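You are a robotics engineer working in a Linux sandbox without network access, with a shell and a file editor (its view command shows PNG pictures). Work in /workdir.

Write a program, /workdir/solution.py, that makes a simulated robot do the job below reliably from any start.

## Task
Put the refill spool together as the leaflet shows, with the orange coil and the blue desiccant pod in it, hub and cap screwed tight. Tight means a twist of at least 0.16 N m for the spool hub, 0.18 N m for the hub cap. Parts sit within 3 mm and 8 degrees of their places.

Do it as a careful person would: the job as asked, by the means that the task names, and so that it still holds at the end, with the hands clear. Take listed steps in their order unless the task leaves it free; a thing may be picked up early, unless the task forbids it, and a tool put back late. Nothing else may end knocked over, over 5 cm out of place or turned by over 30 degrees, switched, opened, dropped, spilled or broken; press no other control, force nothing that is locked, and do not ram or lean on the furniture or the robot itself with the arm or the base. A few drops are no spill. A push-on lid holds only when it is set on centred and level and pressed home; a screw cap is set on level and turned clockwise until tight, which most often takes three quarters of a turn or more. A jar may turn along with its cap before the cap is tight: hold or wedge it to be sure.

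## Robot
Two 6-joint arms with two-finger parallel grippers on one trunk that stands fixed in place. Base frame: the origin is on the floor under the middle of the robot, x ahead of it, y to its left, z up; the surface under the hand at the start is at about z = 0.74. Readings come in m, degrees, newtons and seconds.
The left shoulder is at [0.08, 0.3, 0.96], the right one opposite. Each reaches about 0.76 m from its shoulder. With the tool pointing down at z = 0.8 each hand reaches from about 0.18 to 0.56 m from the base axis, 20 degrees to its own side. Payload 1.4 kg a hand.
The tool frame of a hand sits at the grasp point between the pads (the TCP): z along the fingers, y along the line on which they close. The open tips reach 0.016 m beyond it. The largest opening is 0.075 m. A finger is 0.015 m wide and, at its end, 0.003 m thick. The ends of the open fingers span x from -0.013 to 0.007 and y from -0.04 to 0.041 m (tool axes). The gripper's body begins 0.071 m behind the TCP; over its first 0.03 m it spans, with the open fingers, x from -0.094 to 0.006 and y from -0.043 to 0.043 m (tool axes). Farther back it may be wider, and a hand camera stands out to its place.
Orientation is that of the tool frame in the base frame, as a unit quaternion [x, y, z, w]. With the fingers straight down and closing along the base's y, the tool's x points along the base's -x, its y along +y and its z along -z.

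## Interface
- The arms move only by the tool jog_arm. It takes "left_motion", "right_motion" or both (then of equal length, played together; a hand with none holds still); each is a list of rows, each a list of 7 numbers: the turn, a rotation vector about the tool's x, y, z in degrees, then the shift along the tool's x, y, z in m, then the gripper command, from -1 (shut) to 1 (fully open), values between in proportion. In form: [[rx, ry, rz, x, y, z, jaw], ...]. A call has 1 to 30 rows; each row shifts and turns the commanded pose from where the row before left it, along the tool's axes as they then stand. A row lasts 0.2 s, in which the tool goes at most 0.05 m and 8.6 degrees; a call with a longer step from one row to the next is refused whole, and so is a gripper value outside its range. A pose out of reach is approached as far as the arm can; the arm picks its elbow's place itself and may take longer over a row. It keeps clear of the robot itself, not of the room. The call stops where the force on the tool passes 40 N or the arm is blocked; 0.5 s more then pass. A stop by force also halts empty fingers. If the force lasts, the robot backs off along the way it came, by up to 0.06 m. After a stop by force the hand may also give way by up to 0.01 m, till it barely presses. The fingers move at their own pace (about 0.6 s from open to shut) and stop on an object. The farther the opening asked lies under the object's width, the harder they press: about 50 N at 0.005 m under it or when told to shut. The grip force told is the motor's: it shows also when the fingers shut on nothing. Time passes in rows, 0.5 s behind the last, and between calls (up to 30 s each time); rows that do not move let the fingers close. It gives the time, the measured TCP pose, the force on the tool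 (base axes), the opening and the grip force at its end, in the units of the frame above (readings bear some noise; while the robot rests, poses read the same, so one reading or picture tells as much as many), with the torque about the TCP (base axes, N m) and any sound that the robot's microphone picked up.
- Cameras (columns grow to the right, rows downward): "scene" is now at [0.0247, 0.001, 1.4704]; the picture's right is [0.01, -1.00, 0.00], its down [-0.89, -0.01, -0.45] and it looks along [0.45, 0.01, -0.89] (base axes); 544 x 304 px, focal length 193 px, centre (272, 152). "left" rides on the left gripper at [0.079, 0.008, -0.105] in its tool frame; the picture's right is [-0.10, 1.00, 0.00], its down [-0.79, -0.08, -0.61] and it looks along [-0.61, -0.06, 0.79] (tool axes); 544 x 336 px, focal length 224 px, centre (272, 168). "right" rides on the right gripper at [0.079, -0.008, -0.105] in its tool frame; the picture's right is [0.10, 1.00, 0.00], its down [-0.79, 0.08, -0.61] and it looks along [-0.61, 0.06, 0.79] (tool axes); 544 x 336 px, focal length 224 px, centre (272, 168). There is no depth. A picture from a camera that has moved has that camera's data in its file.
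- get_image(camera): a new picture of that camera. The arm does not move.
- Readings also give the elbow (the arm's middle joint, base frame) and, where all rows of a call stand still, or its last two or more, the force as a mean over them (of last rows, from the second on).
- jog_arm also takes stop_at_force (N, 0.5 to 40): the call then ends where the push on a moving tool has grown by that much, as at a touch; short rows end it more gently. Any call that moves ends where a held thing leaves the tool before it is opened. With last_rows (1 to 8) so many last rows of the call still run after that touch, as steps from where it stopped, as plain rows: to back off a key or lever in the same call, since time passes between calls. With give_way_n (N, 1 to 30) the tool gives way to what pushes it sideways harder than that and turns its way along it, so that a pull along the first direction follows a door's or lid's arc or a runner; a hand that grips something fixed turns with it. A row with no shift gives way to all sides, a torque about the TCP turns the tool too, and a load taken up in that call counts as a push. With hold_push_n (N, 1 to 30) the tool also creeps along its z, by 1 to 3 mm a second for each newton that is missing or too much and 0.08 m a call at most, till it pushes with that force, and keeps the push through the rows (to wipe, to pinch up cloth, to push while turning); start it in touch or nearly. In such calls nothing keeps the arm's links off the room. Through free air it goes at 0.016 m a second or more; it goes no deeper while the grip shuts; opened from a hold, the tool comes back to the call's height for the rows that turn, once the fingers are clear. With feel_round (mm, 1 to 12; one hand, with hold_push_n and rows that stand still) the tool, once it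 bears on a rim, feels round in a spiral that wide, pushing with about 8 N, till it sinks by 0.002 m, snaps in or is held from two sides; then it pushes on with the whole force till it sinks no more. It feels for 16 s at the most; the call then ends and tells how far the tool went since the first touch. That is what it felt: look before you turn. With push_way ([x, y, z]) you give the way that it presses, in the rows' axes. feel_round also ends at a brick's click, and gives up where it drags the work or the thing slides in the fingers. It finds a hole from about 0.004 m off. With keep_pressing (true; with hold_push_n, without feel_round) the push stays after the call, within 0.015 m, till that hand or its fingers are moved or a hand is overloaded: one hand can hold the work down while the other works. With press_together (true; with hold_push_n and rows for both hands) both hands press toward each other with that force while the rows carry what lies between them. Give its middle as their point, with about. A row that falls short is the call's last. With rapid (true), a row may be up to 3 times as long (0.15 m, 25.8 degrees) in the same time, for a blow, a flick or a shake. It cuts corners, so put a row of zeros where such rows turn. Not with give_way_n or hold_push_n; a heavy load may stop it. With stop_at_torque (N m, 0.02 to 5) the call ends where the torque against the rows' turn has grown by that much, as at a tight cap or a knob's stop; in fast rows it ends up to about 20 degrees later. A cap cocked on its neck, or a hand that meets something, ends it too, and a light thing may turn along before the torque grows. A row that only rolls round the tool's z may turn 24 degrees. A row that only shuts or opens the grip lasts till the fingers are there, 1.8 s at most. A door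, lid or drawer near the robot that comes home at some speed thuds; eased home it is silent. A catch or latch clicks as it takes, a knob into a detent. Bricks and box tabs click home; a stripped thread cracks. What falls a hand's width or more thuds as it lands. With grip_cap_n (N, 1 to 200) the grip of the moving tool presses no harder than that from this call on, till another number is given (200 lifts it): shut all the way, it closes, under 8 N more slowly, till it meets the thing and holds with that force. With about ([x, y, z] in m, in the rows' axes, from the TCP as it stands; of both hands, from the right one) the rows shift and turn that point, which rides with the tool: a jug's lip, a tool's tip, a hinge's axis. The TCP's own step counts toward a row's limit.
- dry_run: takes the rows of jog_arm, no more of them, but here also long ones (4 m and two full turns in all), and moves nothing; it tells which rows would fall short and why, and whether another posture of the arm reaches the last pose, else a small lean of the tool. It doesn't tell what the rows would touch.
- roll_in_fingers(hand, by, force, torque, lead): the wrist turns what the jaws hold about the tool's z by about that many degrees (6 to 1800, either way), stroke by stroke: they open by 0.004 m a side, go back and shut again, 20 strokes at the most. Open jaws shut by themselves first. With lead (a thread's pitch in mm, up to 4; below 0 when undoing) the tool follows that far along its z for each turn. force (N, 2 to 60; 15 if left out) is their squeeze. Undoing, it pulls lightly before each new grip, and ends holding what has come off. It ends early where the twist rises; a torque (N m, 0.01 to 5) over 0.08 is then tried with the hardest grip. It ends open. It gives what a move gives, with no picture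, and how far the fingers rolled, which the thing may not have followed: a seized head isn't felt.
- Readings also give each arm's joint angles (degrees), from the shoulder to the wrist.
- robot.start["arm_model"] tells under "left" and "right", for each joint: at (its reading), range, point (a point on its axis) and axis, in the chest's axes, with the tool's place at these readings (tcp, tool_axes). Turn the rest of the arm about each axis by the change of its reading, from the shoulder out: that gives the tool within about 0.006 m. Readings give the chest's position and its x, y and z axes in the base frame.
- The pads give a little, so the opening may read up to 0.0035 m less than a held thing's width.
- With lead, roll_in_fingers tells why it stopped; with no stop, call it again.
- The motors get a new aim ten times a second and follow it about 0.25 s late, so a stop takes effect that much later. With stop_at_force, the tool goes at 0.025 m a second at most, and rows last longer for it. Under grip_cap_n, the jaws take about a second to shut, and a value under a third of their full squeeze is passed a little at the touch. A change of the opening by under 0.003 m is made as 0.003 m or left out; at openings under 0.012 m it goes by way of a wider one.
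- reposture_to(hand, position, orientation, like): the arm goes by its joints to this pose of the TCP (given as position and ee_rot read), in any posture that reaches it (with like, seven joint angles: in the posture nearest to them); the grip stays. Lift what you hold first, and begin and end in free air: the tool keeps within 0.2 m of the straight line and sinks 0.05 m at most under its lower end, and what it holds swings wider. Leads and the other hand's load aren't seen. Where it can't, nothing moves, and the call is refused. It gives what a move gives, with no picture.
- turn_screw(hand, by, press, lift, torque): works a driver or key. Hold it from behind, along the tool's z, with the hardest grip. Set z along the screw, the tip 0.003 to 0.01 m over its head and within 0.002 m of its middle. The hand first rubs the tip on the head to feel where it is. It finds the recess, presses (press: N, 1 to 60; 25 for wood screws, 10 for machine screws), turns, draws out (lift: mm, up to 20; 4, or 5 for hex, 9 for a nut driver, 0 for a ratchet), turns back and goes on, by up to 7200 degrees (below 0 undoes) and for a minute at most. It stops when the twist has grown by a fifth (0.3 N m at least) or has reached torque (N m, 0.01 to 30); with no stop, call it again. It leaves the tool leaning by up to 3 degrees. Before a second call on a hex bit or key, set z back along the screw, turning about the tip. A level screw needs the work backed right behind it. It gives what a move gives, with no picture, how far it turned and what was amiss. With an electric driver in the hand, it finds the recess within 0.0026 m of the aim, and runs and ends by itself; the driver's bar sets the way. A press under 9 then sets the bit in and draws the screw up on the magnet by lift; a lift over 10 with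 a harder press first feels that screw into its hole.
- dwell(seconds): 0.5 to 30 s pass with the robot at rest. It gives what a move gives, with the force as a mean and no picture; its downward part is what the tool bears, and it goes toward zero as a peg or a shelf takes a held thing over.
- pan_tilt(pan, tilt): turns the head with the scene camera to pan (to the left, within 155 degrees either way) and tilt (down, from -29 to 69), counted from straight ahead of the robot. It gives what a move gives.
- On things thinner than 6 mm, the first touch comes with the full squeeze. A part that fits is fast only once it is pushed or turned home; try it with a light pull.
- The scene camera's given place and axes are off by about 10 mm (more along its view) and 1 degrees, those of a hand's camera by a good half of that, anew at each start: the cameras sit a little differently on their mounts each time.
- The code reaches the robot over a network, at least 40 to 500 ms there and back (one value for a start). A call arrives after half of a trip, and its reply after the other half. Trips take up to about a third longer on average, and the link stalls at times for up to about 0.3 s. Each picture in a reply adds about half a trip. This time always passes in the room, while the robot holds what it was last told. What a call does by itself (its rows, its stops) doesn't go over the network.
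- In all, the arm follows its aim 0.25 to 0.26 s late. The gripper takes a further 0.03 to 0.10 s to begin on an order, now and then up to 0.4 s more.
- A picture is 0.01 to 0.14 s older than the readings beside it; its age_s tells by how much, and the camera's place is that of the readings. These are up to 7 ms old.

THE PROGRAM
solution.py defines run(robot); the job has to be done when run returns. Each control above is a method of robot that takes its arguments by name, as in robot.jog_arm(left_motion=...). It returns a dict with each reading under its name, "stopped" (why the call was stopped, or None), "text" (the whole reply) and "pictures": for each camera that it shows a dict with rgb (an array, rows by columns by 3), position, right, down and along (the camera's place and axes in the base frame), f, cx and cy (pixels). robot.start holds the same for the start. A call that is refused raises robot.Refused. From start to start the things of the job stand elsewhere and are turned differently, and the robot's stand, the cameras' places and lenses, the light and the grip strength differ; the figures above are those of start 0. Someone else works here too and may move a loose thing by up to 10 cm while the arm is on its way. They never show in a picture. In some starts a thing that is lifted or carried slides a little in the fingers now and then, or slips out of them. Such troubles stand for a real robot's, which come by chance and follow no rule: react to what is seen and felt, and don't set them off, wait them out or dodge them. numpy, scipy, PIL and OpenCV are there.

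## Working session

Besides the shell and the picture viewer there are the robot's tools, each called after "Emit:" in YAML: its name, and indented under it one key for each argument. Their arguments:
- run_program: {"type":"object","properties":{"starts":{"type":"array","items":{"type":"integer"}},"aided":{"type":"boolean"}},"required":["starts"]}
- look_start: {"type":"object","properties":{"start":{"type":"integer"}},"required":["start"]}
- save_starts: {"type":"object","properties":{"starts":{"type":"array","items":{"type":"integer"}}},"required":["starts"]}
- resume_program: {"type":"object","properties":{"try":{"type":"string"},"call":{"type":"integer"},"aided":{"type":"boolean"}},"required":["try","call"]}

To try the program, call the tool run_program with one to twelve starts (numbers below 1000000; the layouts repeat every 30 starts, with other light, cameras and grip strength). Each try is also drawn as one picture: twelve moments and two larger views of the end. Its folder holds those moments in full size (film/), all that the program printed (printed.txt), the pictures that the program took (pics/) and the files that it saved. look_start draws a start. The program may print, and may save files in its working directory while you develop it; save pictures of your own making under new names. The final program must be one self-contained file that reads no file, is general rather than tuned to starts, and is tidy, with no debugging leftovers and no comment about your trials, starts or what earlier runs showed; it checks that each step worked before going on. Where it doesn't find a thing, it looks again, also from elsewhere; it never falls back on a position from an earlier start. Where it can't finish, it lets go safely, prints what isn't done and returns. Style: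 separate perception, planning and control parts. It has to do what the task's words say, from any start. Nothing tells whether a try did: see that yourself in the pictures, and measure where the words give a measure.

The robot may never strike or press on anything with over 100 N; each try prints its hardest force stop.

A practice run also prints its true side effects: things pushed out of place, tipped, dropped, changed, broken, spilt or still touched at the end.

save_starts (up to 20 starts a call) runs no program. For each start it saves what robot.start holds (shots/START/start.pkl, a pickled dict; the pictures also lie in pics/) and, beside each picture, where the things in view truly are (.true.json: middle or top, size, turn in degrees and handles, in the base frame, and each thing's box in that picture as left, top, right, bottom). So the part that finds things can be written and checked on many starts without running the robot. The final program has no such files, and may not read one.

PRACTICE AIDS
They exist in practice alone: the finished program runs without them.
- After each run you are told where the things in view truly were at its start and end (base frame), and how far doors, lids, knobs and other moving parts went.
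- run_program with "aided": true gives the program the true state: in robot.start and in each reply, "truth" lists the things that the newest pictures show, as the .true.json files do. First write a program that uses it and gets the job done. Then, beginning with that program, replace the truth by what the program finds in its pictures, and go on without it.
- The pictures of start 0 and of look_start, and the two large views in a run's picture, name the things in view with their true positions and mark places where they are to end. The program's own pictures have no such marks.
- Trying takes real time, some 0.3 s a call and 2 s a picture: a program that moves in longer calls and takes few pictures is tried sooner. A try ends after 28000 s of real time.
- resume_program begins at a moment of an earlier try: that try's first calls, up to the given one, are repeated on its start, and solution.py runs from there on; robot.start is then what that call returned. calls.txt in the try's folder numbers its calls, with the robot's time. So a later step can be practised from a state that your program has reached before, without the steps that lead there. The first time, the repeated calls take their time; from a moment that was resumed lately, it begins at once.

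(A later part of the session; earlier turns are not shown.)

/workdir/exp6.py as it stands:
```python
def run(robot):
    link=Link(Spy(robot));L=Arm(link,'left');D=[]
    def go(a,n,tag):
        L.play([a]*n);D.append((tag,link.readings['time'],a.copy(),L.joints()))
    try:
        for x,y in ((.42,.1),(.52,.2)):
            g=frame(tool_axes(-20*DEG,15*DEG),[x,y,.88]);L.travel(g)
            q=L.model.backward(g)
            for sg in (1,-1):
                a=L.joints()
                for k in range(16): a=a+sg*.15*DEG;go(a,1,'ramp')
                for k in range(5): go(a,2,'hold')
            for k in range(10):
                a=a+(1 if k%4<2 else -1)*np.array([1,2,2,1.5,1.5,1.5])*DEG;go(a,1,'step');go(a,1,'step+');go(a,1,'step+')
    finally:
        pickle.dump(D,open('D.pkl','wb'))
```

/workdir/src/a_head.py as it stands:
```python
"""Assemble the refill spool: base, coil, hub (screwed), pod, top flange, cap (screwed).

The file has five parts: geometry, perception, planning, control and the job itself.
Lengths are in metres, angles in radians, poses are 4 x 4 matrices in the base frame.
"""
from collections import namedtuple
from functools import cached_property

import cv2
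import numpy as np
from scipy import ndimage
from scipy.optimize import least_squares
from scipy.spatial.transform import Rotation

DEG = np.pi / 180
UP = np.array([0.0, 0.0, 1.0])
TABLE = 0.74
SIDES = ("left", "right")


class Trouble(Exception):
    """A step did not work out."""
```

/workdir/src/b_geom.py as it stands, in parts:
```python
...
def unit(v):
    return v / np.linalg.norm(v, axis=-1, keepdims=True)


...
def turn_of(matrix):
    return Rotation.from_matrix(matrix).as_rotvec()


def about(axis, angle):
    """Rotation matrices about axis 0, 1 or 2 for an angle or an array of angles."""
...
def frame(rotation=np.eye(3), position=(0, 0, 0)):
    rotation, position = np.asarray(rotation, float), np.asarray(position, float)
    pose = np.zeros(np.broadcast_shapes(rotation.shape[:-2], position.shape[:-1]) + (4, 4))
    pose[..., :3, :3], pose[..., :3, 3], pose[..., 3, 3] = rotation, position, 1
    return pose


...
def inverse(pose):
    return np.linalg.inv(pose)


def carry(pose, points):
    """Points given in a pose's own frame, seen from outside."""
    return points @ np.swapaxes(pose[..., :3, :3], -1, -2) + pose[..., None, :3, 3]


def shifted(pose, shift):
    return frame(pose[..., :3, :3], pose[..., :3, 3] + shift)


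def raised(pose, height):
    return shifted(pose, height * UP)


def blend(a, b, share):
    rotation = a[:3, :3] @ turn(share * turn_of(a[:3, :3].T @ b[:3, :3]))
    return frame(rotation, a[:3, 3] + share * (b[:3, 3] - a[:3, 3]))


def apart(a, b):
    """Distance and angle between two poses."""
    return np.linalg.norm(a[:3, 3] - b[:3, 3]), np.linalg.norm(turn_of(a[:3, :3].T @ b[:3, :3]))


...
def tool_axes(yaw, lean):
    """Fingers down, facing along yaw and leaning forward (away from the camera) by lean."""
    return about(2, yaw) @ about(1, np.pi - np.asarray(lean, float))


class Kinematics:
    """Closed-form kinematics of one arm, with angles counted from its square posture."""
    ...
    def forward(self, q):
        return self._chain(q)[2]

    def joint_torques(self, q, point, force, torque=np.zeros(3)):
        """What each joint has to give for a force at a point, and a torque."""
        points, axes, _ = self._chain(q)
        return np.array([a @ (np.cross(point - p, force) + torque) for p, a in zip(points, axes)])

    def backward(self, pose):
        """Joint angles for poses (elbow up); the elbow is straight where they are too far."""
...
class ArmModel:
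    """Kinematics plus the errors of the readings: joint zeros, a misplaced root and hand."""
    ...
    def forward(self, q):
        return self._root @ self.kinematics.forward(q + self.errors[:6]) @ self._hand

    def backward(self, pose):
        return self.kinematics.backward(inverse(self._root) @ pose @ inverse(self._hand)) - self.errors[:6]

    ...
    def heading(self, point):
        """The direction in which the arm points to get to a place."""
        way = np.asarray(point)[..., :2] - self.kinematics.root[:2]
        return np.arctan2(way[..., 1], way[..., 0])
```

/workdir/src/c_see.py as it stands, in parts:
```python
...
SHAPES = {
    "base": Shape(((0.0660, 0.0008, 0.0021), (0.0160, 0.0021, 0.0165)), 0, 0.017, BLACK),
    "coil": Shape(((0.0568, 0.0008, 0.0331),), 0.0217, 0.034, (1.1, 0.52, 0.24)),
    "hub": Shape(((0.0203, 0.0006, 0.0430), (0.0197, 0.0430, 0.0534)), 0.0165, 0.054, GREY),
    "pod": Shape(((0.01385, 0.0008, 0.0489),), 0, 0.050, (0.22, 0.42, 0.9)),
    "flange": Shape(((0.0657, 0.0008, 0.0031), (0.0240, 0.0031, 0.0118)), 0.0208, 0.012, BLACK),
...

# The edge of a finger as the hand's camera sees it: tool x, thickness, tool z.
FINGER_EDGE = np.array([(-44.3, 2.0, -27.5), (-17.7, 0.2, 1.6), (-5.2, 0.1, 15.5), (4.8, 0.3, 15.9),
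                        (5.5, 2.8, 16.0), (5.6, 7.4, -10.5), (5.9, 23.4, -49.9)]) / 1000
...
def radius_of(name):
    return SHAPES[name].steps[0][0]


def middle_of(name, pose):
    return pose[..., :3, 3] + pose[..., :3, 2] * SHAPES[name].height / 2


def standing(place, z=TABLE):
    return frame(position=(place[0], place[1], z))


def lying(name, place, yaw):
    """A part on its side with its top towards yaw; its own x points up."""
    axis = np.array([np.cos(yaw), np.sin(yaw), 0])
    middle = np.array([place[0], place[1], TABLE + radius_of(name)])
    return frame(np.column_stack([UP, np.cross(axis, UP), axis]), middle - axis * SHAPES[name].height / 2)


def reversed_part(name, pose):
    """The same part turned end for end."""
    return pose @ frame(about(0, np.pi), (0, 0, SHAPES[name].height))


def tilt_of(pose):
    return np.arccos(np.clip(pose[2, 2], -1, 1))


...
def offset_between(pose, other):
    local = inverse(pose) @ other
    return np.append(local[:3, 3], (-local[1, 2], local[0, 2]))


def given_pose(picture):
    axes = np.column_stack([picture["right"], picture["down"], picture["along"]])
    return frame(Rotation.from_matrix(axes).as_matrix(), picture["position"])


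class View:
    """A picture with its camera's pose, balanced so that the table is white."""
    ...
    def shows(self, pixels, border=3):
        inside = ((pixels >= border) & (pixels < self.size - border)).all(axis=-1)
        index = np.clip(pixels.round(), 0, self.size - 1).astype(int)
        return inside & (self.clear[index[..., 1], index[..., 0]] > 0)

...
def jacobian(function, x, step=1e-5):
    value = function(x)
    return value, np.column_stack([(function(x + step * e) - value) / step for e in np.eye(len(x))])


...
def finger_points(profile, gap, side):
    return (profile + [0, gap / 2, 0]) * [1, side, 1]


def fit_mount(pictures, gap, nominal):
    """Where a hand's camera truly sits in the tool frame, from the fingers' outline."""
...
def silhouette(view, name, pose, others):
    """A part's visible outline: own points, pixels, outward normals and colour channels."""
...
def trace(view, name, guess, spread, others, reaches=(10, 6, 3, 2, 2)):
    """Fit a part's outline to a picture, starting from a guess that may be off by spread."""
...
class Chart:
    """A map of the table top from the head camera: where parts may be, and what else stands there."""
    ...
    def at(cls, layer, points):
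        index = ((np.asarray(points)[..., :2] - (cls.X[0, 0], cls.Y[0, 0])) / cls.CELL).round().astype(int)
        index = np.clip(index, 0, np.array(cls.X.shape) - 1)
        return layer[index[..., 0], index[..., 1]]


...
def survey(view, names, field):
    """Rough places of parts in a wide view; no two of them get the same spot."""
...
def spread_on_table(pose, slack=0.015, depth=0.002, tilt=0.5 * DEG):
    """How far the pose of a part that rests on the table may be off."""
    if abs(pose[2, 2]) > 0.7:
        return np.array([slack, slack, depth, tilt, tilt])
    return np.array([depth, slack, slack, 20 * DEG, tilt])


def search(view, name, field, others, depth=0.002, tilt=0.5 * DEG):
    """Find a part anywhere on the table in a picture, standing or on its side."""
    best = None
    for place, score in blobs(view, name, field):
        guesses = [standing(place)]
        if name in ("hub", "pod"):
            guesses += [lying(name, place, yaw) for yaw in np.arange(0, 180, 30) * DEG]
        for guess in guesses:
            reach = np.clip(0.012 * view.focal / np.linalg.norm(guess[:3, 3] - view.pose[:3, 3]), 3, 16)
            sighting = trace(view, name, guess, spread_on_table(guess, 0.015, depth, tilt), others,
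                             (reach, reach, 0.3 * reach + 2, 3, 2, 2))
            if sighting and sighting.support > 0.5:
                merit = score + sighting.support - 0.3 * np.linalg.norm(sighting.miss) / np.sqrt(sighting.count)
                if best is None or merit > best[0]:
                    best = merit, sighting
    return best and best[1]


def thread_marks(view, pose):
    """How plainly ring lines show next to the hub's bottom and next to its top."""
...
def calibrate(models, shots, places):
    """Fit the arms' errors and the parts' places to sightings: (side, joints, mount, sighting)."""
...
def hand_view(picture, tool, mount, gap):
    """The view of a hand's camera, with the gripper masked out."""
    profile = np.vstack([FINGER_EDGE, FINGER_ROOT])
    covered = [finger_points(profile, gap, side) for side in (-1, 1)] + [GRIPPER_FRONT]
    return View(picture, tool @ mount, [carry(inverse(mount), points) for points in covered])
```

```bash
cd /workdir && cat > src/d_plan.py <<'EOF'
# ======================================================================================
# Planning
# ======================================================================================

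# How a part is taken: how far the finger tips reach below its top, how far from its axis,
# the width between the pads, the opening beforehand and the squeeze in newtons.
Grip = namedtuple("Grip", "depth offset width opening force")
GRIPS = {
    "base": Grip(0.010, 0, 0.032, 0.054, 30),
    "coil": Grip(0.016, 0.0385, 0.036, 0.056, 40),
    "hub": Grip(0.015, 0, 0.040, 0.062, 30),
    "pod": Grip(0.008, 0, 0.028, 0.048, 12),
    "flange": Grip(0.0065, 0, 0.048, 0.066, 30),
    "cap": Grip(0.014, 0, 0.049, 0.070, 30),
}
TIP, PAD = 0.0157, 0.006
TOP_LEANS = np.array([5, 10, 15, 20, 25, 30, 35, 40]) * DEG
SIDE_LEANS = np.array([-50, -45, 50, 55]) * DEG
FLAT_LEANS = np.array([-50, -55, -60, -70, -80, 100, 110, 120, 130]) * DEG
SPINS = frame(about(2, np.arange(0, 360, 10) * DEG))
CARRY_HEIGHT = TABLE + 0.085

Transfer = namedtuple("Transfer", "cost side hold pick place target")


def hand_points(gap):
    """Points on the fingers and on the rest of the hand, in the tool frame."""
    finger = np.array([(5, 2, 16), (-5, 2, 16), (6, 6, 3), (-17, 3, 2), (6, 8, -10), (-12, 8, -12), (-31, 3, -13),
                       (6, 15, -30), (-20, 12, -30), (-45, 4, -28), (6, 24, -50), (-30, 22, -50), (-65, 8, -50)]) / 1000
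    body = np.mgrid[-0.094:0.006:5j, -0.05:0.05:5j, -0.071:-0.071:1j].reshape(3, -1).T
    camera = np.mgrid[0.057:0.101:2j, -0.028:0.028:3j, -0.127:-0.085:2j].reshape(3, -1).T
    wrist = np.mgrid[-0.094:0.0:2j, -0.04:0.04:2j, -0.2:-0.1:2j].reshape(3, -1).T
    return np.vstack([finger_points(finger, gap, side) for side in (-1, 1)]), np.vstack([body, camera, wrist])


def part_points(name):
    rim = about(2, np.arange(12) * 30 * DEG) @ (radius_of(name), 0, 0)
    return np.vstack([rim, rim + SHAPES[name].steps[0][2] * UP])


def distance_to(points, name, pose):
    local = carry(inverse(pose), points)
    out = np.hypot(local[..., 0], local[..., 1])
    return np.min([np.hypot(np.maximum(out - radius, 0), np.maximum(abs(local[..., 2] - (low + high) / 2)
                                                                    - (high - low) / 2, 0))
                   for radius, low, high in SHAPES[name].steps], axis=0)


def hold_for(name, lean, side=1):
    """A part's pose in the tool frame when the hand leans this much against its axis."""
    grip, height = GRIPS[name], SHAPES[name].height
    level, reach = (height - grip.depth, TIP) if abs(lean) < 44 * DEG else (0.66 * height, PAD)
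    return frame(position=(0, 0, reach)) @ inverse(frame(tool_axes(0, lean), (0, side * grip.offset, level)))


def backed_off(tool, height=0.035, back=0.05):
    """The pose from which the hand's camera looks at what the hand is about to take."""
    return shifted(tool, height * UP - back * tool[..., :3, 2])


class Planner:
    """Chooses arms, grips, spots and ways, from the chart and the parts' poses."""

    def __init__(self, models, chart, poses):
        self.models, self.chart, self.poses = models, chart, poses

    def room(self, points, skip=()):
        """How far sets of points keep from the parts and from the tall things on the table."""
        room = Chart.at(self.chart.clearance, points) + 0.25 * np.minimum(points[..., 2] - TABLE, 0.25) - 0.008
        for name, pose in self.poses.items():
            if name not in skip:
                room = np.minimum(room, distance_to(points, name, pose))
        return room.min(axis=-1)

    def hand_room(self, tools, gap, skip=()):
        """The hand's clearance; its fingers may come near the table and the skipped parts."""
        fingers, rest = (carry(tools, points) for points in hand_points(gap))
        return np.min([self.room(fingers, skip) - 0.002, fingers[..., 2].min(axis=-1) - TABLE + 0.008,
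                       self.room(rest, skip) - 0.005, rest[..., 2].min(axis=-1) - TABLE - 0.008], axis=0)

    def strain(self, side, tools, gap, skip=()):
        """How awkward it is to work at these tool poses; infinite where it can't be done."""
        model = self.models[side]
        margin = np.min([model.margin(t) for t in (tools, raised(tools, 0.08), backed_off(tools))], axis=0)
        cost = np.full(margin.shape, np.inf)
        within = margin > 1.5 * DEG
        if within.any():
            room, q = self.hand_room(tools[within], gap, skip), model.backward(tools[within])
            cost[within] = (np.where(room > 0, 3 * np.maximum(0, 1 - room / 0.01), np.inf)
                            + 3 * np.maximum(0, 1 - margin[within] / (12 * DEG)) + 0.3 * abs(q[:, 5]) + 0.5 * abs(q[:, 4]))
        return cost

    def tool_for(self, side, name, hold, poses, skip=()):
        """For each of a part's poses, the least strain and the tool pose that has it."""
        tools = poses[:, None] @ SPINS @ inverse(hold)
        level = abs(tools[..., 2, 1] - np.median(tools[..., 2, 1], axis=1, keepdims=True)) < 0.1
        level &= tools[..., 2, 2] < -0.4
        cost = np.full(level.shape, np.inf)
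        cost[level] = self.strain(side, tools[level], GRIPS[name].opening, (name, *skip))
        best = cost.argmin(axis=1)
        return cost.min(axis=1), tools[np.arange(len(poses)), best]

    def transfer(self, name, start, targets, penalties=0, sides=SIDES, skip=()):
        """The easiest way for one hand to take a part and set it at one of the targets."""
        upright = [abs(pose[2, 2]) > 0.7 for pose in (start, targets[0])]
        leans = (FLAT_LEANS, SIDE_LEANS, TOP_LEANS)[sum(upright)]
        best = None
        for side, lean, wall in product(sides, leans, (1, -1) if GRIPS[name].offset else (1,)):
            hold = hold_for(name, lean, wall)
            (taking,), (pick,) = self.tool_for(side, name, hold, start[None])
            taking += 4 * abs(lean - 17 * DEG) * all(upright)
            if np.isfinite(taking) and (best is None or taking < best.cost):
                setting, places = self.tool_for(side, name, hold, targets, skip)
                costs = taking + setting + penalties
                index = costs.argmin()
                if np.isfinite(costs[index]) and (best is None or costs[index] < best.cost):
                    best = Transfer(costs[index], side, hold, pick, places[index], targets[index])
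        return best

    def spots(self, name, gap=0.03):
        """Places on the table that have room for a part, and how much they have to spare."""
        places = np.mgrid[0.28:0.62:0.03, -0.48:0.49:0.04].reshape(2, -1).T
        spare = Chart.at(self.chart.room, places) - 0.01
        for other, pose in self.poses.items():
            if other != name:
                spare = np.minimum(spare, np.linalg.norm(places - middle_of(other, pose)[:2], axis=1) - extent_of(other))
        spare -= extent_of(name) + gap
        return places[spare > 0], spare[spare > 0]

    def way(self, side, start, goal, gap, held=None):
        """Poses from start to goal over everything on the table; held is (name, hold)."""
        model = self.models[side]
        points = np.vstack(hand_points(gap) + ((carry(held[1], part_points(held[0])),) if held else ()))

        def lifted(pose, extra=0.0):
            return raised(pose, max(0, CARRY_HEIGHT + extra - carry(pose, points)[:, 2].min()))

        def leg(a, b):
            first, last = model.backward(a), model.backward(b)
            shares = np.linspace(0, 1, int(max(np.abs(last - first).max() / (4 * DEG), apart(a, b)[0] / 0.02)) + 2)[1:]
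            swung = model.forward(first + np.outer(shares, last - first))
            straight = frame(swung[:, :3, :3], a[:3, 3] + np.outer(shares, b[:3, 3] - a[:3, 3]))
            return list(np.where((model.margin(straight) > 0)[:, None, None], straight, swung))

        up, over = lifted(start), lifted(goal)
        ways = []
        for pull in (0, 0.06, 0.12):
            stops = [up, over] if not pull else [up] + [self._pulled(model, p, pull) for p in (up, over)] + [over]
            poses = [lifted(pose) for a, b in zip(stops, stops[1:]) for pose in leg(a, b)]
            room = self.room(carry(np.array(poses), points), held[:1] if held else ())
            ways.append((min(room.min() - min(room[0], room[-1], 0.02), 0) - 0.01 * pull, poses))
            if ways[-1][0] > -0.004:
                break
        return leg(start, up) + max(ways, key=lambda way: way[0])[1] + leg(over, goal)

    @staticmethod
    def _pulled(model, pose, distance):
        pulled = shifted(pose, (-distance, 0, 0.5 * distance))
        return pulled if model.margin(pulled) > 0 else pose

    def viewpoints(self, side, point, distances, yaws=np.arange(-100, 101, 20), leans=(-10, 0, 10, 20, 30, 40)):
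        """Reachable, clear tool poses whose camera has a point well in view."""
        model = self.models[side]
        yaws, leans, distances = np.array(list(product(yaws, leans, distances))).T
        axes = tool_axes(model.heading(point) + yaws * DEG, leans * DEG)
        tools = frame(axes, point - distances[:, None] * axes[:, :, 2])
        tools = tools[model.margin(tools) > 4 * DEG]
        return tools[self.hand_room(tools, 0.075) > 0.012] if len(tools) else tools

    def calibration_views(self, side, names, count=9):
        """Views of the wide parts that differ most in the arm's joints."""
        tools = np.vstack([self.viewpoints(side, middle_of(name, self.poses[name]), (0.14, 0.2, 0.28))
                           for name in names])
        tools = tools[(tools[:, 2, 3] > TABLE + 0.115) & (tools[:, 0, 3] > 0.25)]
        tools = tools[(self.hand_room(tools, 0.075) > 0.045) & (tools[:, 1, 3] * SIGN[side] > -0.12)]
        if not len(tools):
            return []
        joints = self.models[side].backward(tools) * [1.5, 1.5, 1.5, 1, 1, 0.7]
        distance, chosen = np.linalg.norm(joints - joints.mean(axis=0), axis=1), []
        for _ in range(count):
            chosen.append(distance.argmax())
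            gaps = np.linalg.norm(joints - joints[chosen[-1]], axis=1)
            distance = gaps if len(chosen) == 1 else np.minimum(distance, gaps)
        return [tools[i] for i in sorted(set(chosen), key=lambda i: joints[i, 5] * SIGN[side])]


def parked(side):
    return frame(tool_axes(SIGN[side] * 45 * DEG, 0), (0.25, SIGN[side] * 0.52, 0.96))


EOF
python3 - <<'EOF'
h=open('/workdir/src/a_head.py').read().replace("from functools import cached_property\n","from functools import cached_property\nfrom itertools import product\n").replace('SIDES = ("left", "right")\n','SIDES = ("left", "right")\nSIGN = {"left": 1, "right": -1}\n')
open('/workdir/src/a_head.py','w').write(h)
s=open('/workdir/src/c_see.py').read()
s=s.replace('''def middle_of(''','''def extent_of(name):
    """The radius of the patch of table that a part may cover, standing or lying."""
    return np.hypot(radius_of(name), SHAPES[name].height / 2) if name in ROLLERS else radius_of(name)


def middle_of(''').replace('''
# The edge of a finger''','''ROLLERS = ("hub", "pod")

# The edge of a finger''').replace('if name in ("hub", "pod"):','if name in ROLLERS:')
open('/workdir/src/c_see.py','w').write(s)
EOF
cat > src/e_ctrl.py <<'EOF'
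# ======================================================================================
# Control
# ======================================================================================

class Link:
    """The connection to the robot; it keeps the newest readings."""

    def __init__(self, robot):
        self.robot, self.readings = robot, robot.start

    def call(self, name, **arguments):
        try:
            reply = getattr(self.robot, name)(**arguments)
        except self.robot.Refused as refusal:
            raise Trouble(f"{name} was refused: {refusal}") from refusal
        if "left_position" in reply:
            self.readings = reply
        return reply

    def picture(self, camera):
        return self.call("get_image", camera=camera)["pictures"][camera]


class Arm:
    """One arm with its hand and camera.

    The joints are springs with friction. The motors' aim is kept here, and is set beyond the
    goal by the lag that friction causes and by the stretch that a wanted force needs.
    """

    STIFFNESS = np.array([80.0, 80.0, 80.0, 10.0, 10.0, 10.0])
    LAG = np.array([[0.38, 1.2, 0.5, 0.5, 0.5, 0.55], [0.38, 1.5, 0.8, 0.8, 0.55, 0.6]]) * DEG
    FULL_GAP = 0.075

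    def __init__(self, link, side):
        self.link, self.side = link, side
        start = link.robot.start
        self.kinematics = Kinematics(start["arm_model"][side], np.round(start["chest position"], 3))
        self.model = ArmModel(self.kinematics)
        self.aim = self.read_pose()
        self.given_mount = inverse(self.aim) @ given_pose(start["pictures"][side])
        self.mount = self.given_mount
        self.lag = self.LAG.copy()
        self.opening = self.FULL_GAP
        self.held = self.hold = None
        self.weight = 0.0

    # ---- readings

    def read_pose(self):
        readings = self.link.readings
        return frame(Rotation.from_quat(readings[self.side + "_ee_rot"]).as_matrix(),
                     readings[self.side + "_position"])

    def joints(self):
        return self.kinematics.backward(self.read_pose())

    def pose(self):
        return self.model.forward(self.joints())

    def gap(self):
        return self.link.readings[self.side + "_finger_gap"]

    def snapshot(self):
        """A picture of the hand's camera with the joint angles at which it was taken."""
        picture = self.link.picture(self.side)
        return picture, self.kinematics.backward(given_pose(picture) @ inverse(self.given_mount))

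    def view_of(self, picture, q):
        return hand_view(picture, self.model.forward(q), self.mount, self.gap())

    def look(self):
        return self.view_of(*self.snapshot())

    # ---- aims

    def play(self, aims, **options):
        """Send the motors through these joint aims, one row each or more for long steps."""
        jaw = float(np.clip(2 * self.opening / self.FULL_GAP - 1, -1, 1))
        rows = []
        for q in aims:
            start, goal = self.aim, self.kinematics.forward(q)
            distance, angle = apart(start, goal)
            count = int(max(distance / 0.045, angle / (8 * DEG))) + 1
            for i in range(1, count + 1):
                pose = blend(start, goal, i / count)
                step = inverse(self.aim) @ pose
                rows.append([*map(float, turn_of(step[:3, :3]) / DEG), *map(float, step[:3, 3]), jaw])
                self.aim = pose
        for first in range(0, len(rows), 30):
            reply = self.link.call("jog_arm", **{self.side + "_motion": rows[first:first + 30]}, **options)
            if reply["stopped"]:
                raise Trouble(f"the {self.side} arm was stopped: {reply['stopped']}")

    def bearing(self, q, press=0.0):
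        """The aim at which the joints rest at q, with the load in the hand and a downward push."""
        tool = self.kinematics.forward(q)
        point = middle_of(self.held, tool @ self.hold) if self.held else tool[:3, 3]
        return q + self.kinematics.joint_torques(q, point, (self.weight - press) * UP) / self.STIFFNESS

    def lead(self, way):
        """How far the aims must run ahead of joints that are to move this way."""
        return np.clip(way / (0.1 * DEG), -1, 1) * np.where(way > 0, *self.lag)

    def follow(self, poses, press=0.0, learn=False):
        """Take the tool through poses, let the joints come to rest and ease off the lead."""
        path = np.vstack([self.joints(), self.model.backward(np.array(poses))])
        ways = np.diff(path, axis=0) * min(len(poses), 4)
        aims = [self.bearing(q, press) + self.lead(way) for q, way in zip(path[1:], ways)]
        first = [self.bearing(path[0], press) + 0.7 * self.lead(ways[0])] * (len(poses) > 1)
        self.play(first + aims + aims[-1:] * 2 + [self.bearing(path[-1], press)])
        if learn:
            short = path[-1] - self.joints()
            self.lag += 0.35 * np.array([short * (ways[-1] > 0.1 * DEG), -short * (ways[-1] < -0.1 * DEG)])
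            self.lag = np.clip(self.lag, 0.3 * self.LAG, 2 * self.LAG)

    def slide(self, goal, step=0.008, press=0.0, learn=False):
        """Move the tool along a straight line."""
        start = self.pose()
        distance, angle = apart(start, goal)
        count = int(max(distance, angle * 0.2) / step) + 1
        self.follow([blend(start, goal, i / count) for i in range(1, count + 1)], press, learn)

    def settle(self, goal, point=(0, 0, TIP), within=0.0005, tries=6):
        """Creep up on a goal until a point of the tool is this near to it, seen from above."""
        point = np.array([point], float)
        wanted = carry(goal, point)[0]
        shares, ways = np.zeros(6), np.zeros(6)
        for _ in range(tries):
            q, pose = self.joints(), self.pose()
            error = wanted - carry(pose, point)[0]
            near = abs(error[2]) < 0.0015 and apart(pose, goal)[1] < 0.7 * DEG
            if near and np.hypot(*error[:2]) < within:
                break
            way = self.model.backward(goal) - q
            if near and np.hypot(*error[:2]) < 0.002:
                slope = jacobian(lambda x: carry(self.model.forward(q + np.r_[0, 0, 0, x, 0]), point)[0, :2], np.zeros(2))[1]
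                way = np.r_[0, 0, 0, np.linalg.solve(slope, error[:2]), 0]
            way *= abs(way) > np.array([0.04, 0.07, 0.07, 0.07, 0.07, 0.2]) * DEG
            shares = np.where(way * ways > 0, shares + 0.18, 0.8)
            ways = way
            self.play([self.bearing(q + way) + shares * self.lead(10 * way)] * 3 + [self.bearing(q + way)])
        return wanted - carry(self.pose(), point)[0]

    # ---- fingers

    def set_opening(self, opening, **options):
        self.opening = opening
        self.play([self.kinematics.backward(self.aim)] * 2, **options)

    def shut(self, force):
        self.set_opening(0, grip_cap_n=force)
        return self.gap()


EOF
cat > src/f_job.py <<'EOF'
# ======================================================================================
# The job
# ======================================================================================

WIDE = ("base", "coil", "flange")
WEIGHTS = {"base": 0.4, "coil": 2.0, "hub": 0.3, "pod": 0.2, "flange": 0.4, "cap": 0.1}


def is_clear(sighting, support=0.7, count=25):
    return sighting is not None and sighting.support >= support and sighting.count >= count


class Workshop:
    """The robot at its table: it knows where the parts are and can move them."""

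    def __init__(self, robot):
        self.link = Link(robot)
        self.arms = {side: Arm(self.link, side) for side in SIDES}
        self.poses, self.chart, self.head_error = {}, None, np.zeros(3)

    @property
    def planner(self):
        return Planner({side: arm.model for side, arm in self.arms.items()}, self.chart, self.poses)

    # ---- getting about

    def go(self, arm, goal):
        other = self.arms[SIDES[arm.side == "left"]]
        if apart(other.pose(), parked(other.side))[0] > 0.05:
            self.travel(other, parked(other.side))
        self.travel(arm, goal)

    def travel(self, arm, goal):
        held = (arm.held, arm.hold) if arm.held else None
        way = self.planner.way(arm.side, arm.pose(), goal, arm.gap(), held)
        arm.follow(way[:-1] + [blend(way[-2], goal, 0.6), goal])

    def park(self):
        for arm in self.arms.values():
            if apart(arm.pose(), parked(arm.side))[0] > 0.05:
                if self.chart:
                    self.travel(arm, parked(arm.side))
                else:
                    arm.slide(parked(arm.side), 0.03)

    # ---- looking

    def head_view(self, picture):
        return View(picture, shifted(given_pose(picture), self.head_error))

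    def prepare(self):
        self.park()
        self.link.call("pan_tilt", pan=0, tilt=56)
        picture = self.link.picture("scene")
        places = survey(self.head_view(picture), SHAPES, Chart.X < 0.85)
        self.poses.update({name: standing(place) for name, place in places.items()})
        self.chart = Chart(self.head_view(picture), self.poses)
        spots = self.calibrate_arms()
        self.head_error[:2] = np.mean([spots[name] - places[name] for name in spots], axis=0)
        self.poses.update({name: standing(spots.get(name, place + self.head_error[:2])) for name, place in places.items()})
        self.chart = Chart(self.head_view(picture), self.poses)

    def calibrate_arms(self):
        names = [name for name in WIDE if name in self.poses]
        pictures = []
        for side, arm in self.arms.items():
            own = []
            for tool in self.planner.calibration_views(side, names):
                self.go(arm, tool)
                own.append(arm.snapshot())
            arm.mount = fit_mount([picture for picture, _ in own], arm.gap(), arm.given_mount)
            pictures += [(arm, *shot) for shot in own]
        places = {name: self.poses[name][:2, 3] for name in names}
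        for rough in (True, False):
            shots = []
            for arm, picture, q in pictures:
                view = arm.view_of(picture, q)
                others = {**self.poses, **{name: standing(place) for name, place in places.items()}}
                for name in names:
                    if rough:
                        near = np.hypot(Chart.X - places[name][0], Chart.Y - places[name][1]) < 0.085
                        sighting = search(view, name, near, {}, 0.025, 4 * DEG)
                    else:
                        spread = spread_on_table(others[name], 0.003, 0.003, DEG)
                        sighting = trace(view, name, others[name], spread, others, (5, 3, 2, 2))
                    if is_clear(sighting, count=60):
                        shots.append((arm.side, q, arm.mount, sighting))
            models, places, misses = calibrate(self.planner.models, shots, places)
            note("calibrated", len(shots), np.percentile(misses, [50, 90, 100]).round(1))
            for side, model in models.items():
                self.arms[side].model = model
        return places

    def surroundings(self, arm, view):
        """The poses of all parts at the moment of a view, the one in the hand included."""
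        held = {arm.held: view.pose @ inverse(arm.mount) @ arm.hold} if arm.held else {}
        return {**self.poses, **held}

    def sight(self, arm, view, name, slack=0.004):
        guess = self.poses[name]
        sighting = trace(view, name, guess, spread_on_table(guess, slack, 0.0015, 0.3 * DEG), self.surroundings(arm, view))
        note("sight", name, sighting, guess)
        return sighting if is_clear(sighting) else None

    def locate(self, arm, name):
        view = arm.look()
        sighting = self.sight(arm, view, name) or search(view, name, self.chart.field, self.surroundings(arm, view))
        if not is_clear(sighting):
            raise Trouble(f"the {name} does not show where it was")
        moved = np.linalg.norm(middle_of(name, sighting.pose) - middle_of(name, self.poses[name]))
        self.poses[name] = sighting.pose
        return moved

    def check_hold(self, arm, spread=(0.002, 0.0007, 0.001, 1 * DEG, 2 * DEG)):
        view = arm.look()
        others = self.surroundings(arm, view)
        sighting = trace(view, arm.held, others[arm.held], spread, others)
        note("hold", arm.held, sighting, others[arm.held])
        if not is_clear(sighting, 0.6):
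            raise Trouble(f"the {arm.held} does not sit in the hand as it should")
        arm.hold = arm.mount @ inverse(view.pose) @ sighting.pose
        return view

    # ---- handling

    def tool_at(self, pose, hold, like):
        """The tool pose for a hold on a part at this pose, spun about its axis to be most like another."""
        local = inverse(pose) @ like @ hold
        spin = np.arctan2(local[1, 0] - local[0, 1], local[0, 0] + local[1, 1])
        return pose @ frame(about(2, spin)) @ inverse(hold)

    def pick(self, name, plan):
        arm, grip = self.arms[plan.side], GRIPS[name]
        arm.opening = arm.FULL_GAP
        self.go(arm, backed_off(plan.pick))
        if self.locate(arm, name) > 0.01:
            return False
        tool = self.tool_at(self.poses[name], plan.hold, plan.pick)
        above = grip.depth + 0.012 if abs(self.poses[name][2, 2]) > 0.7 else 0.04
        arm.opening = grip.opening
        arm.slide(raised(tool, above), learn=True)
        if self.locate(arm, name) > 0.005:
            return False
        tool = self.tool_at(self.poses[name], plan.hold, plan.pick)
        arm.slide(tool, 0.005)
        error = arm.settle(tool, within=0.001, tries=4)
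        gap = arm.shut(grip.force)
        note("grip", name, error * 1000, gap, self.link.readings[arm.side + "_finger_force"])
        if abs(gap - grip.width) > 0.005:
            raise Trouble(f"the fingers did not close on the {name}")
        pose = self.poses.pop(name)
        arm.held, arm.hold = name, inverse(arm.pose()) @ pose @ frame(about(2, 0))
        arm.hold = inverse(arm.pose()) @ self.tool_at(pose, plan.hold, arm.pose()) @ plan.hold
        arm.weight = WEIGHTS[name]
        arm.slide(raised(arm.pose(), 0.04))
        self.check_hold(arm)
        return True

    def release(self, arm, rise=0.05):
        name = arm.held
        self.poses[name] = arm.pose() @ arm.hold
        arm.held, arm.weight = None, 0.0
        arm.play([arm.joints()] * 2)
        arm.set_opening(GRIPS[name].opening)
        arm.slide(raised(arm.pose(), rise))

    def set_down(self, arm, plan):
        name = arm.held
        tool = self.tool_at(plan.target, arm.hold, plan.place)
        self.go(arm, raised(tool, 0.03))
        self.check_hold(arm)
        tool = self.tool_at(plan.target, arm.hold, plan.place)
        arm.slide(raised(tool, 0.004), 0.005)
        arm.settle(raised(tool, 0.003), arm.hold[:3, 3], 0.002, 2)
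        arm.slide(raised(tool, -0.002), 0.003)
        note("down", name, (arm.pose() @ arm.hold - plan.target)[:3, 3] * 1000)
        self.release(arm)
        self.poses[name] = plan.target
        self.locate(arm, name)


EOF
cat > devlog.py <<'EOF'
import pickle, traceback
np.set_printoptions(precision=2, suppress=True, linewidth=200)
LOG=[];TRUTH={};OUT=open('out.txt','w');SPY=[]
SHORT={'spool base':'base','filament coil':'coil','desiccant pod':'pod','top flange':'flange','spool hub':'hub','hub cap':'cap'}
class Spy:
    def __init__(s,robot):
        s.r=robot;s.start=robot.start;s.Refused=robot.Refused;s.n=0;s.t=0;s.note('start',{},robot.start);SPY.append(s)
    def note(s,name,kw,rep):
        for t in rep.get('truth') or []: TRUTH[SHORT.get(t['name'],t['name'])]=t
        s.t=rep.get('time',s.t)
        LOG.append((name,kw,rep))
        if rep.get('stopped'): note('STOPPED',name,rep['stopped'])
        for k in rep:
            if 'sound' in k or 'hear' in k: note('SOUND',k,rep[k])
        return rep
    def __getattr__(s,name):
        def f(**kw):
            s.n+=1
            return s.note(name,kw,getattr(s.r,name)(**kw))
        return f
def save(): pickle.dump(LOG,open('log.pkl','wb'))
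def note(*a):
    a=list(a)
    if a[0] in('sight','hold'):
        g,guess=a[2],a[3];a=a[:2]
        if g is None: a.append('none')
        else:
            d=offset_between(guess,g.pose) if a[0]=='hold' else np.r_[(g.pose-guess)[:3,3],offset_between(guess,g.pose)[3:]]
            a+=['s%.2f n%d'%(g.support,g.count),(d*[1e3,1e3,1e3,57.3,57.3]).round(1),'at',(middle_of(g.name,g.pose)*1000).round(1)]
            if g.name in TRUTH: a+=['err',((middle_of(g.name,g.pose)-TRUTH[g.name]['centre'])*1000).round(),'tilt',TRUTH[g.name]['tilt']]
            draw(g,a[0])
    print('%d %.0fs'%(SPY[-1].n,SPY[-1].t),*[round(float(x),4) if isinstance(x,float) else x for x in a],file=OUT,flush=True)
def draw(g,tag):
    v=g.view;im=cv2.resize(np.clip(v.rgb[...,::-1]*170,0,255).astype(np.uint8),None,fx=2,fy=2,interpolation=cv2.INTER_CUBIC)
    for p in silhouette(v,g.name,g.pose,{})[1]: cv2.circle(im,tuple(((p+.5)*2).astype(int)),1,(0,255,0),-1)
    cv2.imwrite('v%03d_%s_%s.jpg'%(SPY[-1].n,tag,g.name),im)
def dump(w,name):
    d=dict(poses=w.poses,chart=w.chart,head_error=w.head_error,arms={s:{k:v for k,v in a.__dict__.items() if k!='link'} for s,a in w.arms.items()})
    def plain(x):
        if isinstance(x,dict): return {k:plain(v) for k,v in x.items()}
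        if isinstance(x,(Chart,Kinematics,ArmModel)): return ('OBJ',type(x).__name__,plain(x.__dict__))
        return x
    d.update({k:v for k,v in w.__dict__.items() if k not in d and k!='link'})
    pickle.dump(plain(d),open(name+'.pkl','wb'));note('DUMP',name)
EOF
cat > exp7.py <<'EOF'
def run(robot):
    w=Workshop(Spy(robot))
    try:
        w.prepare();note({n:((p[:2,3]-TRUTH[n]['centre'][:2])*1000).round() for n,p in w.poses.items()})
        # coil
        seat=lambda z: standing(w.poses['base'][:2,3],TABLE+z)
        for k in range(3):
            plan=w.planner.transfer('coil',w.poses['coil'],seat(.003)[None],skip=('base',));note('plan',plan.side,plan.cost)
            arm=w.arms[plan.side]
            if k==0:
                w.go(arm,backed_off(plan.place));w.locate(arm,'base');continue
            if w.pick('coil',plan): break
        w.set_down(arm,plan)
        w.go(arm,backed_off(plan.place,.06,.06));w.locate(arm,'base');w.locate(arm,'coil')
        # hub
        for k in range(3):
            c=middle_of('hub',w.poses['hub']);tools=w.planner.viewpoints('left',c,(.09,));arm=w.arms['left']
            eye=(tools@arm.mount)[:,:3,3]-c
            cost=abs(unit(eye)@w.poses['hub'][:3,2])*(k>0)*3+abs(arm.model.backward(tools)[:,5])*.2-unit(eye)[:,2]
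            w.go(arm,tools[cost.argmin()]);v=arm.look();g=search(v,'hub',w.chart.field,w.poses);note('sight','hub',g,w.poses['hub'])
            m=thread_marks(v,g.pose);note('marks',np.array(m)*100);w.poses['hub']=g.pose if m[1]>m[0] else reversed_part('hub',g.pose)
            if k: break
        for k in range(3):
            places,spare=w.planner.spots('hub')
            plan=w.planner.transfer('hub',w.poses['hub'],np.array([standing(p) for p in places]),3*np.linalg.norm(places-[.4,.25],axis=1)-20*np.minimum(spare,.05),('left',))
            note('plan',plan.side,plan.cost,plan.target[:2,3],arm.model.backward(plan.pick)/DEG,arm.model.backward(plan.place)/DEG)
            if w.pick('hub',plan): break
        w.set_down(arm,plan)
        for k in range(3):
            plan=w.planner.transfer('hub',w.poses['hub'],seat(.003)[None],skip=('base','coil'),sides=('left',));note('plan',plan.side,plan.cost)
            if w.pick('hub',plan): break
        tool=w.tool_at(plan.target,arm.hold,plan.place)
        w.go(arm,raised(tool,.045));v=w.check_hold(arm);w.locate(arm,'base');w.locate(arm,'coil')
        dump(w,'hover')
    except Exception: note(traceback.format_exc())
    finally: save()
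EOF
cat > mk.sh <<'EOF'
cat src/a_head.py src/b_geom.py src/c_see.py src/d_plan.py src/e_ctrl.py src/f_job.py devlog.py $1 > solution.py
EOF
sh mk.sh exp7.py; python3 -c "import ast;ast.parse(open('solution.py').read())"
```

```text
(no output)
```

Emit:
run_program:
  starts: [1]
  aided: true

```text
start 1: the program ran to its end; ended at 162 s after 54 calls; force stops 0; side effects: none; picture: runs/012_start1/film.png
truly, at the start (base frame, m): spool base middle [0.336, 0.128, 0.748], turned 176.0 degrees; filament coil middle [0.497, 0.165, 0.757], turned -78.0 degrees; desiccant pod middle [0.41, -0.136, 0.765], turned -91.0 degrees; top flange middle [0.436, -0.269, 0.746], turned -23.0 degrees; spool hub middle [0.335, 0.283, 0.76], turned -92.0 degrees; hub cap middle [0.311, -0.12, 0.75], turned 58.0 degrees
truly, at the end (base frame, m): spool base middle [0.336, 0.128, 0.748], turned 176.0 degrees; filament coil middle [0.467, 0.246, 0.757], turned -77.0 degrees; desiccant pod middle [0.41, -0.136, 0.765], turned -91.0 degrees; top flange middle [0.436, -0.269, 0.746], turned -23.0 degrees; spool hub middle [0.335, 0.283, 0.76], turned -92.0 degrees; hub cap middle [0.311, -0.12, 0.75], turned 58.0 degrees; spool leaflet middle [0.688, -0.061, 0.873], turned -93.0 degrees
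```

```bash
cd /workdir && cat $(ls -d runs/* | tail -1)/out.txt
```

```text
46 134s calibrated 23 [ 1.8  4.4 40.6]
46 134s calibrated 37 [1.8 3.4 6.5]
46 134s {'cap': array([-15.,  -1.]), 'base': array([-12.,   1.]), 'hub': array([-15.,  -4.]), 'flange': array([-12.,  -0.]), 'coil': array([-12.,   0.]), 'pod': array([-6., -5.])}
46 134s plan left 0.1943
50 153s sight base s1.00 n142 [ 1.  -1.4  0.3 -0.   0.1] at [324.8 127.3 748.8] err [-11.  -1.   1.] tilt 0
50 153s plan left 0.1939
52 158s sight coil s0.79 n147 [ 1.6  0.9  1.1 -0.   0.1] at [487.  166.1 758.1] err [-10.   1.   1.] tilt 0
54 162s sight coil none
54 162s Traceback (most recent call last):
  File "solution.py", line 1282, in run
    if w.pick('coil',plan): break
       ~~~~~~^^^^^^^^^^^^^
  File "solution.py", line 1187, in pick
    if self.locate(arm, name) > 0.005:
       ~~~~~~~~~~~^^^^^^^^^^^
  File "solution.py", line 1154, in locate
    raise Trouble(f"the {name} does not show where it was")
<run_path>.Trouble: the coil does not show where it was
```

```bash
cd /workdir && python3 - <<'EOF'
s=open('src/f_job.py').read()
i=s.index('    def locate(');j=s.index('    def check_hold(')
s=s[:i]+'''    def spot(self, arm, name):
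        """Look for a part from where the hand is, and note its pose if it shows."""
        view = arm.look()
        sighting = self.sight(arm, view, name) or search(view, name, self.chart.field, self.surroundings(arm, view))
        if is_clear(sighting):
            self.poses[name] = sighting.pose
        return is_clear(sighting)

    def locate(self, arm, name):
        """Find a part, from farther off if need be, and tell how far it is from where it was."""
        was = middle_of(name, self.poses[name])
        if not self.spot(arm, name):
            self.view_from(arm, was, 0.24)
            if not self.spot(arm, name):
                raise Trouble(f"the {name} does not show where it was")
        return np.linalg.norm(middle_of(name, self.poses[name]) - was)

    def view_from(self, arm, point, distance):
        tools = self.planner.viewpoints(arm.side, point, (distance,))
        q = arm.model.backward(tools)
        self.go(arm, tools[(abs(q[:, 5]) + abs(q[:, 4]) + 2 * abs(tools[:, 2, 2] + 1)).argmin()])

'''+s[j:]
open('src/f_job.py','w').write(s)
s=open('src/d_plan.py').read()
s=s.replace("/ (4 * DEG), apart(a, b)[0] / 0.02)","/ (6 * DEG), apart(a, b)[0] / 0.03)")
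open('src/d_plan.py','w').write(s)
EOF
sed -i 's/for k in range(3):/for k in range(4):/' exp7.py; sh mk.sh exp7.py
```

```text
(no output)
```

Emit:
run_program:
  starts: [1]
  aided: true

```text
start 1: the program ran to its end; ended at 177 s after 71 calls; force stops 0; side effects: none; picture: runs/013_start1/film.png
truly, at the start (base frame, m): spool base middle [0.336, 0.128, 0.748], turned 176.0 degrees; filament coil middle [0.497, 0.165, 0.757], turned -78.0 degrees; desiccant pod middle [0.41, -0.136, 0.765], turned -91.0 degrees; top flange middle [0.436, -0.269, 0.746], turned -23.0 degrees; spool hub middle [0.335, 0.283, 0.76], turned -92.0 degrees; hub cap middle [0.311, -0.12, 0.75], turned 58.0 degrees
truly, at the end (base frame, m): spool base middle [0.335, 0.127, 0.748], turned 176.0 degrees; filament coil middle [0.336, 0.126, 0.761], turned -87.0 degrees; desiccant pod middle [0.41, -0.136, 0.765], turned -91.0 degrees; top flange middle [0.436, -0.269, 0.746], turned -23.0 degrees; spool hub middle [0.335, 0.283, 0.76], turned -92.0 degrees; hub cap middle [0.311, -0.12, 0.75], turned 58.0 degrees
```

```bash
cd /workdir; cat $(ls -d runs/* | tail -1)/out.txt | tail -n +4
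```

```text
41 112s plan left 0.1961
44 127s sight base s1.00 n142 [ 0.8 -2.2  0.2  0.1  0.1] at [324.5 126.5 748.7] err [-12.  -2.   1.] tilt 0
44 127s plan left 0.1955
46 132s sight coil s0.81 n151 [1.3 0.1 1.5 0.1 0.2] at [486.8 165.4 758.5] err [-10.   0.   1.] tilt 0
48 136s sight coil s0.80 n132 [ 0.3 -0.7  0.2 -0.1 -0.1] at [487.1 164.7 758.7] err [-10.  -0.   2.] tilt 0
54 147s grip coil [-0.67 -0.26 -1.04] 0.0377 36.7
56 150s hold coil s0.82 n108 [ 0.4  1.1 -0.3 -0.3 -0.6] at [486.2 164.5 793.5] err [-10.  -1.   2.] tilt 1
58 155s hold coil s0.79 n104 [-0.2  0.   0.1  0.1  0.2] at [323.1 126.7 790.2] err [-11.  -1.   1.] tilt 1
60 160s down coil [ 0.37 -1.31  1.41]
64 166s sight coil s0.84 n133 [-0.5 -1.4  2.3  0.3  0.4] at [324.  125.  762.3] err [-12.  -1.   1.] tilt 0
66 169s sight base s0.95 n70 [ 0.2  0.2  0.5 -0.   0. ] at [324.7 126.6 749.3] err [-10.  -0.   1.] tilt 0
67 169s sight coil s0.86 n148 [0.6 1.6 0.1 0.3 0.3] at [324.7 126.5 762.4] err [-11.   0.   1.] tilt 0
69 174s sight hub s0.88 n100 [  1.7 -21.7  20.3 -57.3   1.2] at [322.7 284.2 760.5] err [-12.   1.   0.] tilt 90
69 174s marks [7.85 0.14]
71 177s sight hub s0.87 n99 [ -1.1 -53.9  -0.3   0.6  -0.1] at [323.  284.3 760.5] err [-12.   1.   0.] tilt 90
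71 177s marks [8.01 0.15]
71 177s Traceback (most recent call last):
  File "solution.py", line 1309, in run
    note('plan',plan.side,plan.cost,plan.target[:2,3],arm.model.backward(plan.pick)/DEG,arm.model.backward(plan.place)/DEG)
                ^^^^^^^^^
AttributeError: 'NoneType' object has no attribute 'side'
```

```bash
cd /workdir && python3 - <<'EOF'
s=open('src/d_plan.py').read()
i=s.index('    def spots(')
s=s[:i]+'''    def ease_of_taking(self, name, poses, leans, sides):
        walls = (1, -1) if GRIPS[name].offset else (1,)
        return np.min([self.tool_for(side, name, hold_for(name, lean, wall), poses)[0] + 2 * (abs(lean) > 26 * DEG)
                       for side, lean, wall in product(sides, leans, walls)], axis=0)

    def approach(self, name, sides, near):
        """A move on the table that brings a part closer to standing ready for one of these arms."""
        start = self.poses[name]
        places, spare = self.spots(name)
        if not len(places):
            return None
        crowding = 2 * np.maximum(0, 1 - spare / 0.04) + 2 * np.linalg.norm(places - near, axis=1)
        targets = np.array([standing(place) for place in places])
        ease = self.ease_of_taking(name, targets, TOP_LEANS[2::2], sides)
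        plan = self.transfer(name, start, targets, crowding + ease)
        if name not in ROLLERS or tilt_of(start) < 45 * DEG or (plan and plan.cost < 6):
            return plan
        best = np.argsort(crowding + np.minimum(ease, 9))[:20]
        targets = np.array([lying(name, places[i], yaw) for i in best for yaw in np.arange(0, 360, 30) * DEG])
        ease = self.ease_of_taking(name, targets, SIDE_LEANS, SIDES)
        turned = self.transfer(name, start, targets, np.repeat(crowding[best], 12) + 2 * ease + 2)
        return min((p for p in (plan, turned) if p), key=lambda p: p.cost, default=None)

'''+s[i:]
open('src/d_plan.py','w').write(s)
s=open('exp7.py').read()
i=s.index("        for k in range(4):\n            places");j=s.index("        for k in range(4):\n            plan=w.planner.transfer('hub'")
s=s[:i]+'''        for k in range(5):
            if tilt_of(w.poses['hub'])<.3: break
            plan=w.planner.approach('hub',('left',),np.array([.4,.25]));arm=w.arms[plan.side]
            note('plan',plan.side,plan.cost,plan.target[:3,2:].ravel(),arm.model.backward(plan.pick)/DEG,arm.model.backward(plan.place)/DEG)
            if w.pick('hub',plan): w.set_down(arm,plan)
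        arm=w.arms['left']
'''+s[j:]
open('exp7.py','w').write(s)
EOF
sh mk.sh exp7.py
```

```text
(no output)
```

Emit:
run_program:
  starts: [1]
  aided: true

```text
start 1: the program ran to its end; ended at 252 s after 102 calls; force stops 0; side effects: sp hub is still touched; picture: runs/014_start1/film.png
truly, at the start (base frame, m): spool base middle [0.336, 0.128, 0.748], turned 176.0 degrees; filament coil middle [0.497, 0.165, 0.757], turned -78.0 degrees; desiccant pod middle [0.41, -0.136, 0.765], turned -91.0 degrees; top flange middle [0.436, -0.269, 0.746], turned -23.0 degrees; spool hub middle [0.335, 0.283, 0.76], turned -92.0 degrees; hub cap middle [0.311, -0.12, 0.75], turned 58.0 degrees
truly, at the end (base frame, m): spool base middle [0.335, 0.128, 0.748], turned 176.0 degrees; filament coil middle [0.335, 0.128, 0.761], turned -87.0 degrees; desiccant pod middle [0.41, -0.136, 0.765], turned -91.0 degrees; top flange middle [0.436, -0.269, 0.746], turned -23.0 degrees; spool hub middle [0.413, 0.32, 0.803], turned 105.0 degrees; hub cap middle [0.311, -0.12, 0.75], turned 58.0 degrees
```

```bash
cd /workdir && cat $(ls -d runs/* | tail -1)/out.txt | tail -n +7
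```

```text
46 131s sight coil s0.80 n146 [1.3 0.  1.2 0.2 0.2] at [486.9 165.3 758.2] err [-10.   0.   1.] tilt 0
48 135s sight coil s0.79 n131 [ 0.4 -0.5  0.4 -0.1 -0.1] at [487.3 164.8 758.6] err [-10.  -0.   2.] tilt 0
54 147s grip coil [ 0.02 -1.15 -1.38] 0.0376 36.0
56 150s hold coil s0.78 n105 [-2.8  1.2 -2.9 -0.7  1.6] at [484.1 167.2 789.6] err [-9.  1.  3.] tilt 3
58 154s hold coil s0.79 n112 [ 0.6  0.2 -3.1  0.5 -1.6] at [324.8 127.  787.7] err [-11.   0.   2.] tilt 2
60 160s down coil [-1.21  0.56  2.28]
64 165s sight coil s0.86 n138 [-1.1  1.   2.4  0.3  0.4] at [324.1 127.8 762.4] err [-11.  -0.   1.] tilt 0
66 169s sight base s0.98 n79 [-0.3  1.   0.4 -0.   0. ] at [324.8 127.9 749.2] err [-10.  -0.   1.] tilt 0
67 169s sight coil s0.86 n148 [-0.   0.8  0.1  0.3  0.3] at [324.2 128.5 762.5] err [-11.   0.   1.] tilt 0
69 174s sight hub s0.91 n104 [  1.5 -21.7  19.8 -57.3   1.5] at [322.7 284.2 759.9] err [-12.   1.  -0.] tilt 90
69 174s marks [7.47 0.14]
71 176s sight hub s0.87 n98 [ -0.7 -54.    0.2  -0.7  -0.1] at [323.1 284.2 760.4] err [-12.   1.   0.] tilt 90
71 176s marks [7.33 0.11]
71 176s plan left 6.7989 [-1.    0.43  0.    0.32  0.    0.76] [ -4.42  18.91  45.78 -66.9   12.8   93.23] [  2.12  29.45  29.08 -71.99   1.55  -2.48]
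73 183s sight hub s0.87 n102 [ 0.4 -0.8 -1.1 -1.1  0. ] at [323.  283.4 759.4] err [-12.   0.  -1.] tilt 90
75 186s sight hub s0.88 n102 [-0.5  2.5  0.  -0.   0.1] at [322.5 285.9 759.4] err [-12.   3.  -1.] tilt 90
79 196s grip hub [-0.21 -0.33  0.32] 0.0399 26.6
81 199s hold hub s0.81 n48 [-0.6 -0.  -0.3 -0.  -0.1] at [322.9 286.6 799.9] err [-13.   4.  -1.] tilt 90
83 205s hold hub s0.67 n39 [-1.5 -0.  -0.9  0.3  1.7] at [401.3 321.1 789.8] err [-10.   2.  -0.] tilt 88
85 210s down hub [ 1.26  0.34 -0.84]
89 217s sight hub s0.94 n110 [ 0.9  3.3 -0.7  0.4  0. ] at [400.9 323.2 759.6] err [-10.   2.  -0.] tilt 90
89 217s plan left 2.1983 [0.   0.31 0.   0.32 1.   0.74] [   3.68   19.36   61.21 -123.97   -0.48   -2.7 ] [ 31.27  51.74  17.26 -34.08 -31.86  36.42]
91 221s sight hub s0.75 n95 [ 1.2 -0.3  0.6  0.1  0.2] at [402.1 322.8 760.3] err [-9.  2.  0.] tilt 90
93 224s sight hub s0.68 n91 [-1.9 -1.5  1.3 -0.5 -0.3] at [400.2 321.6 761.4] err [-11.   1.   1.] tilt 90
95 230s sight hub s0.86 n104 [-1.9 -1.5 -0.7 -0.7  0.1] at [400.2 321.6 759.6] err [-11.   1.  -0.] tilt 90
100 248s grip hub [ 0.26 -0.05  0.14] 0.0399 27.1
102 251s hold hub s0.27 n34 [ 2.   0.5  0.8 -0.1  2.8] at [400.8 321.2 806.1] err [-12.   1.   3.] tilt 91
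102 251s Traceback (most recent call last):
  File "solution.py", line 1333, in run
    if w.pick('hub',plan): w.set_down(arm,plan)
       ~~~~~~^^^^^^^^^^^^
  File "solution.py", line 1237, in pick
    self.check_hold(arm)
    ~~~~~~~~~~~~~~~^^^^^
  File "solution.py", line 1201, in check_hold
    raise Trouble(f"the {arm.held} does not sit in the hand as it should")
<run_path>.Trouble: the hub does not sit in the hand as it should
```

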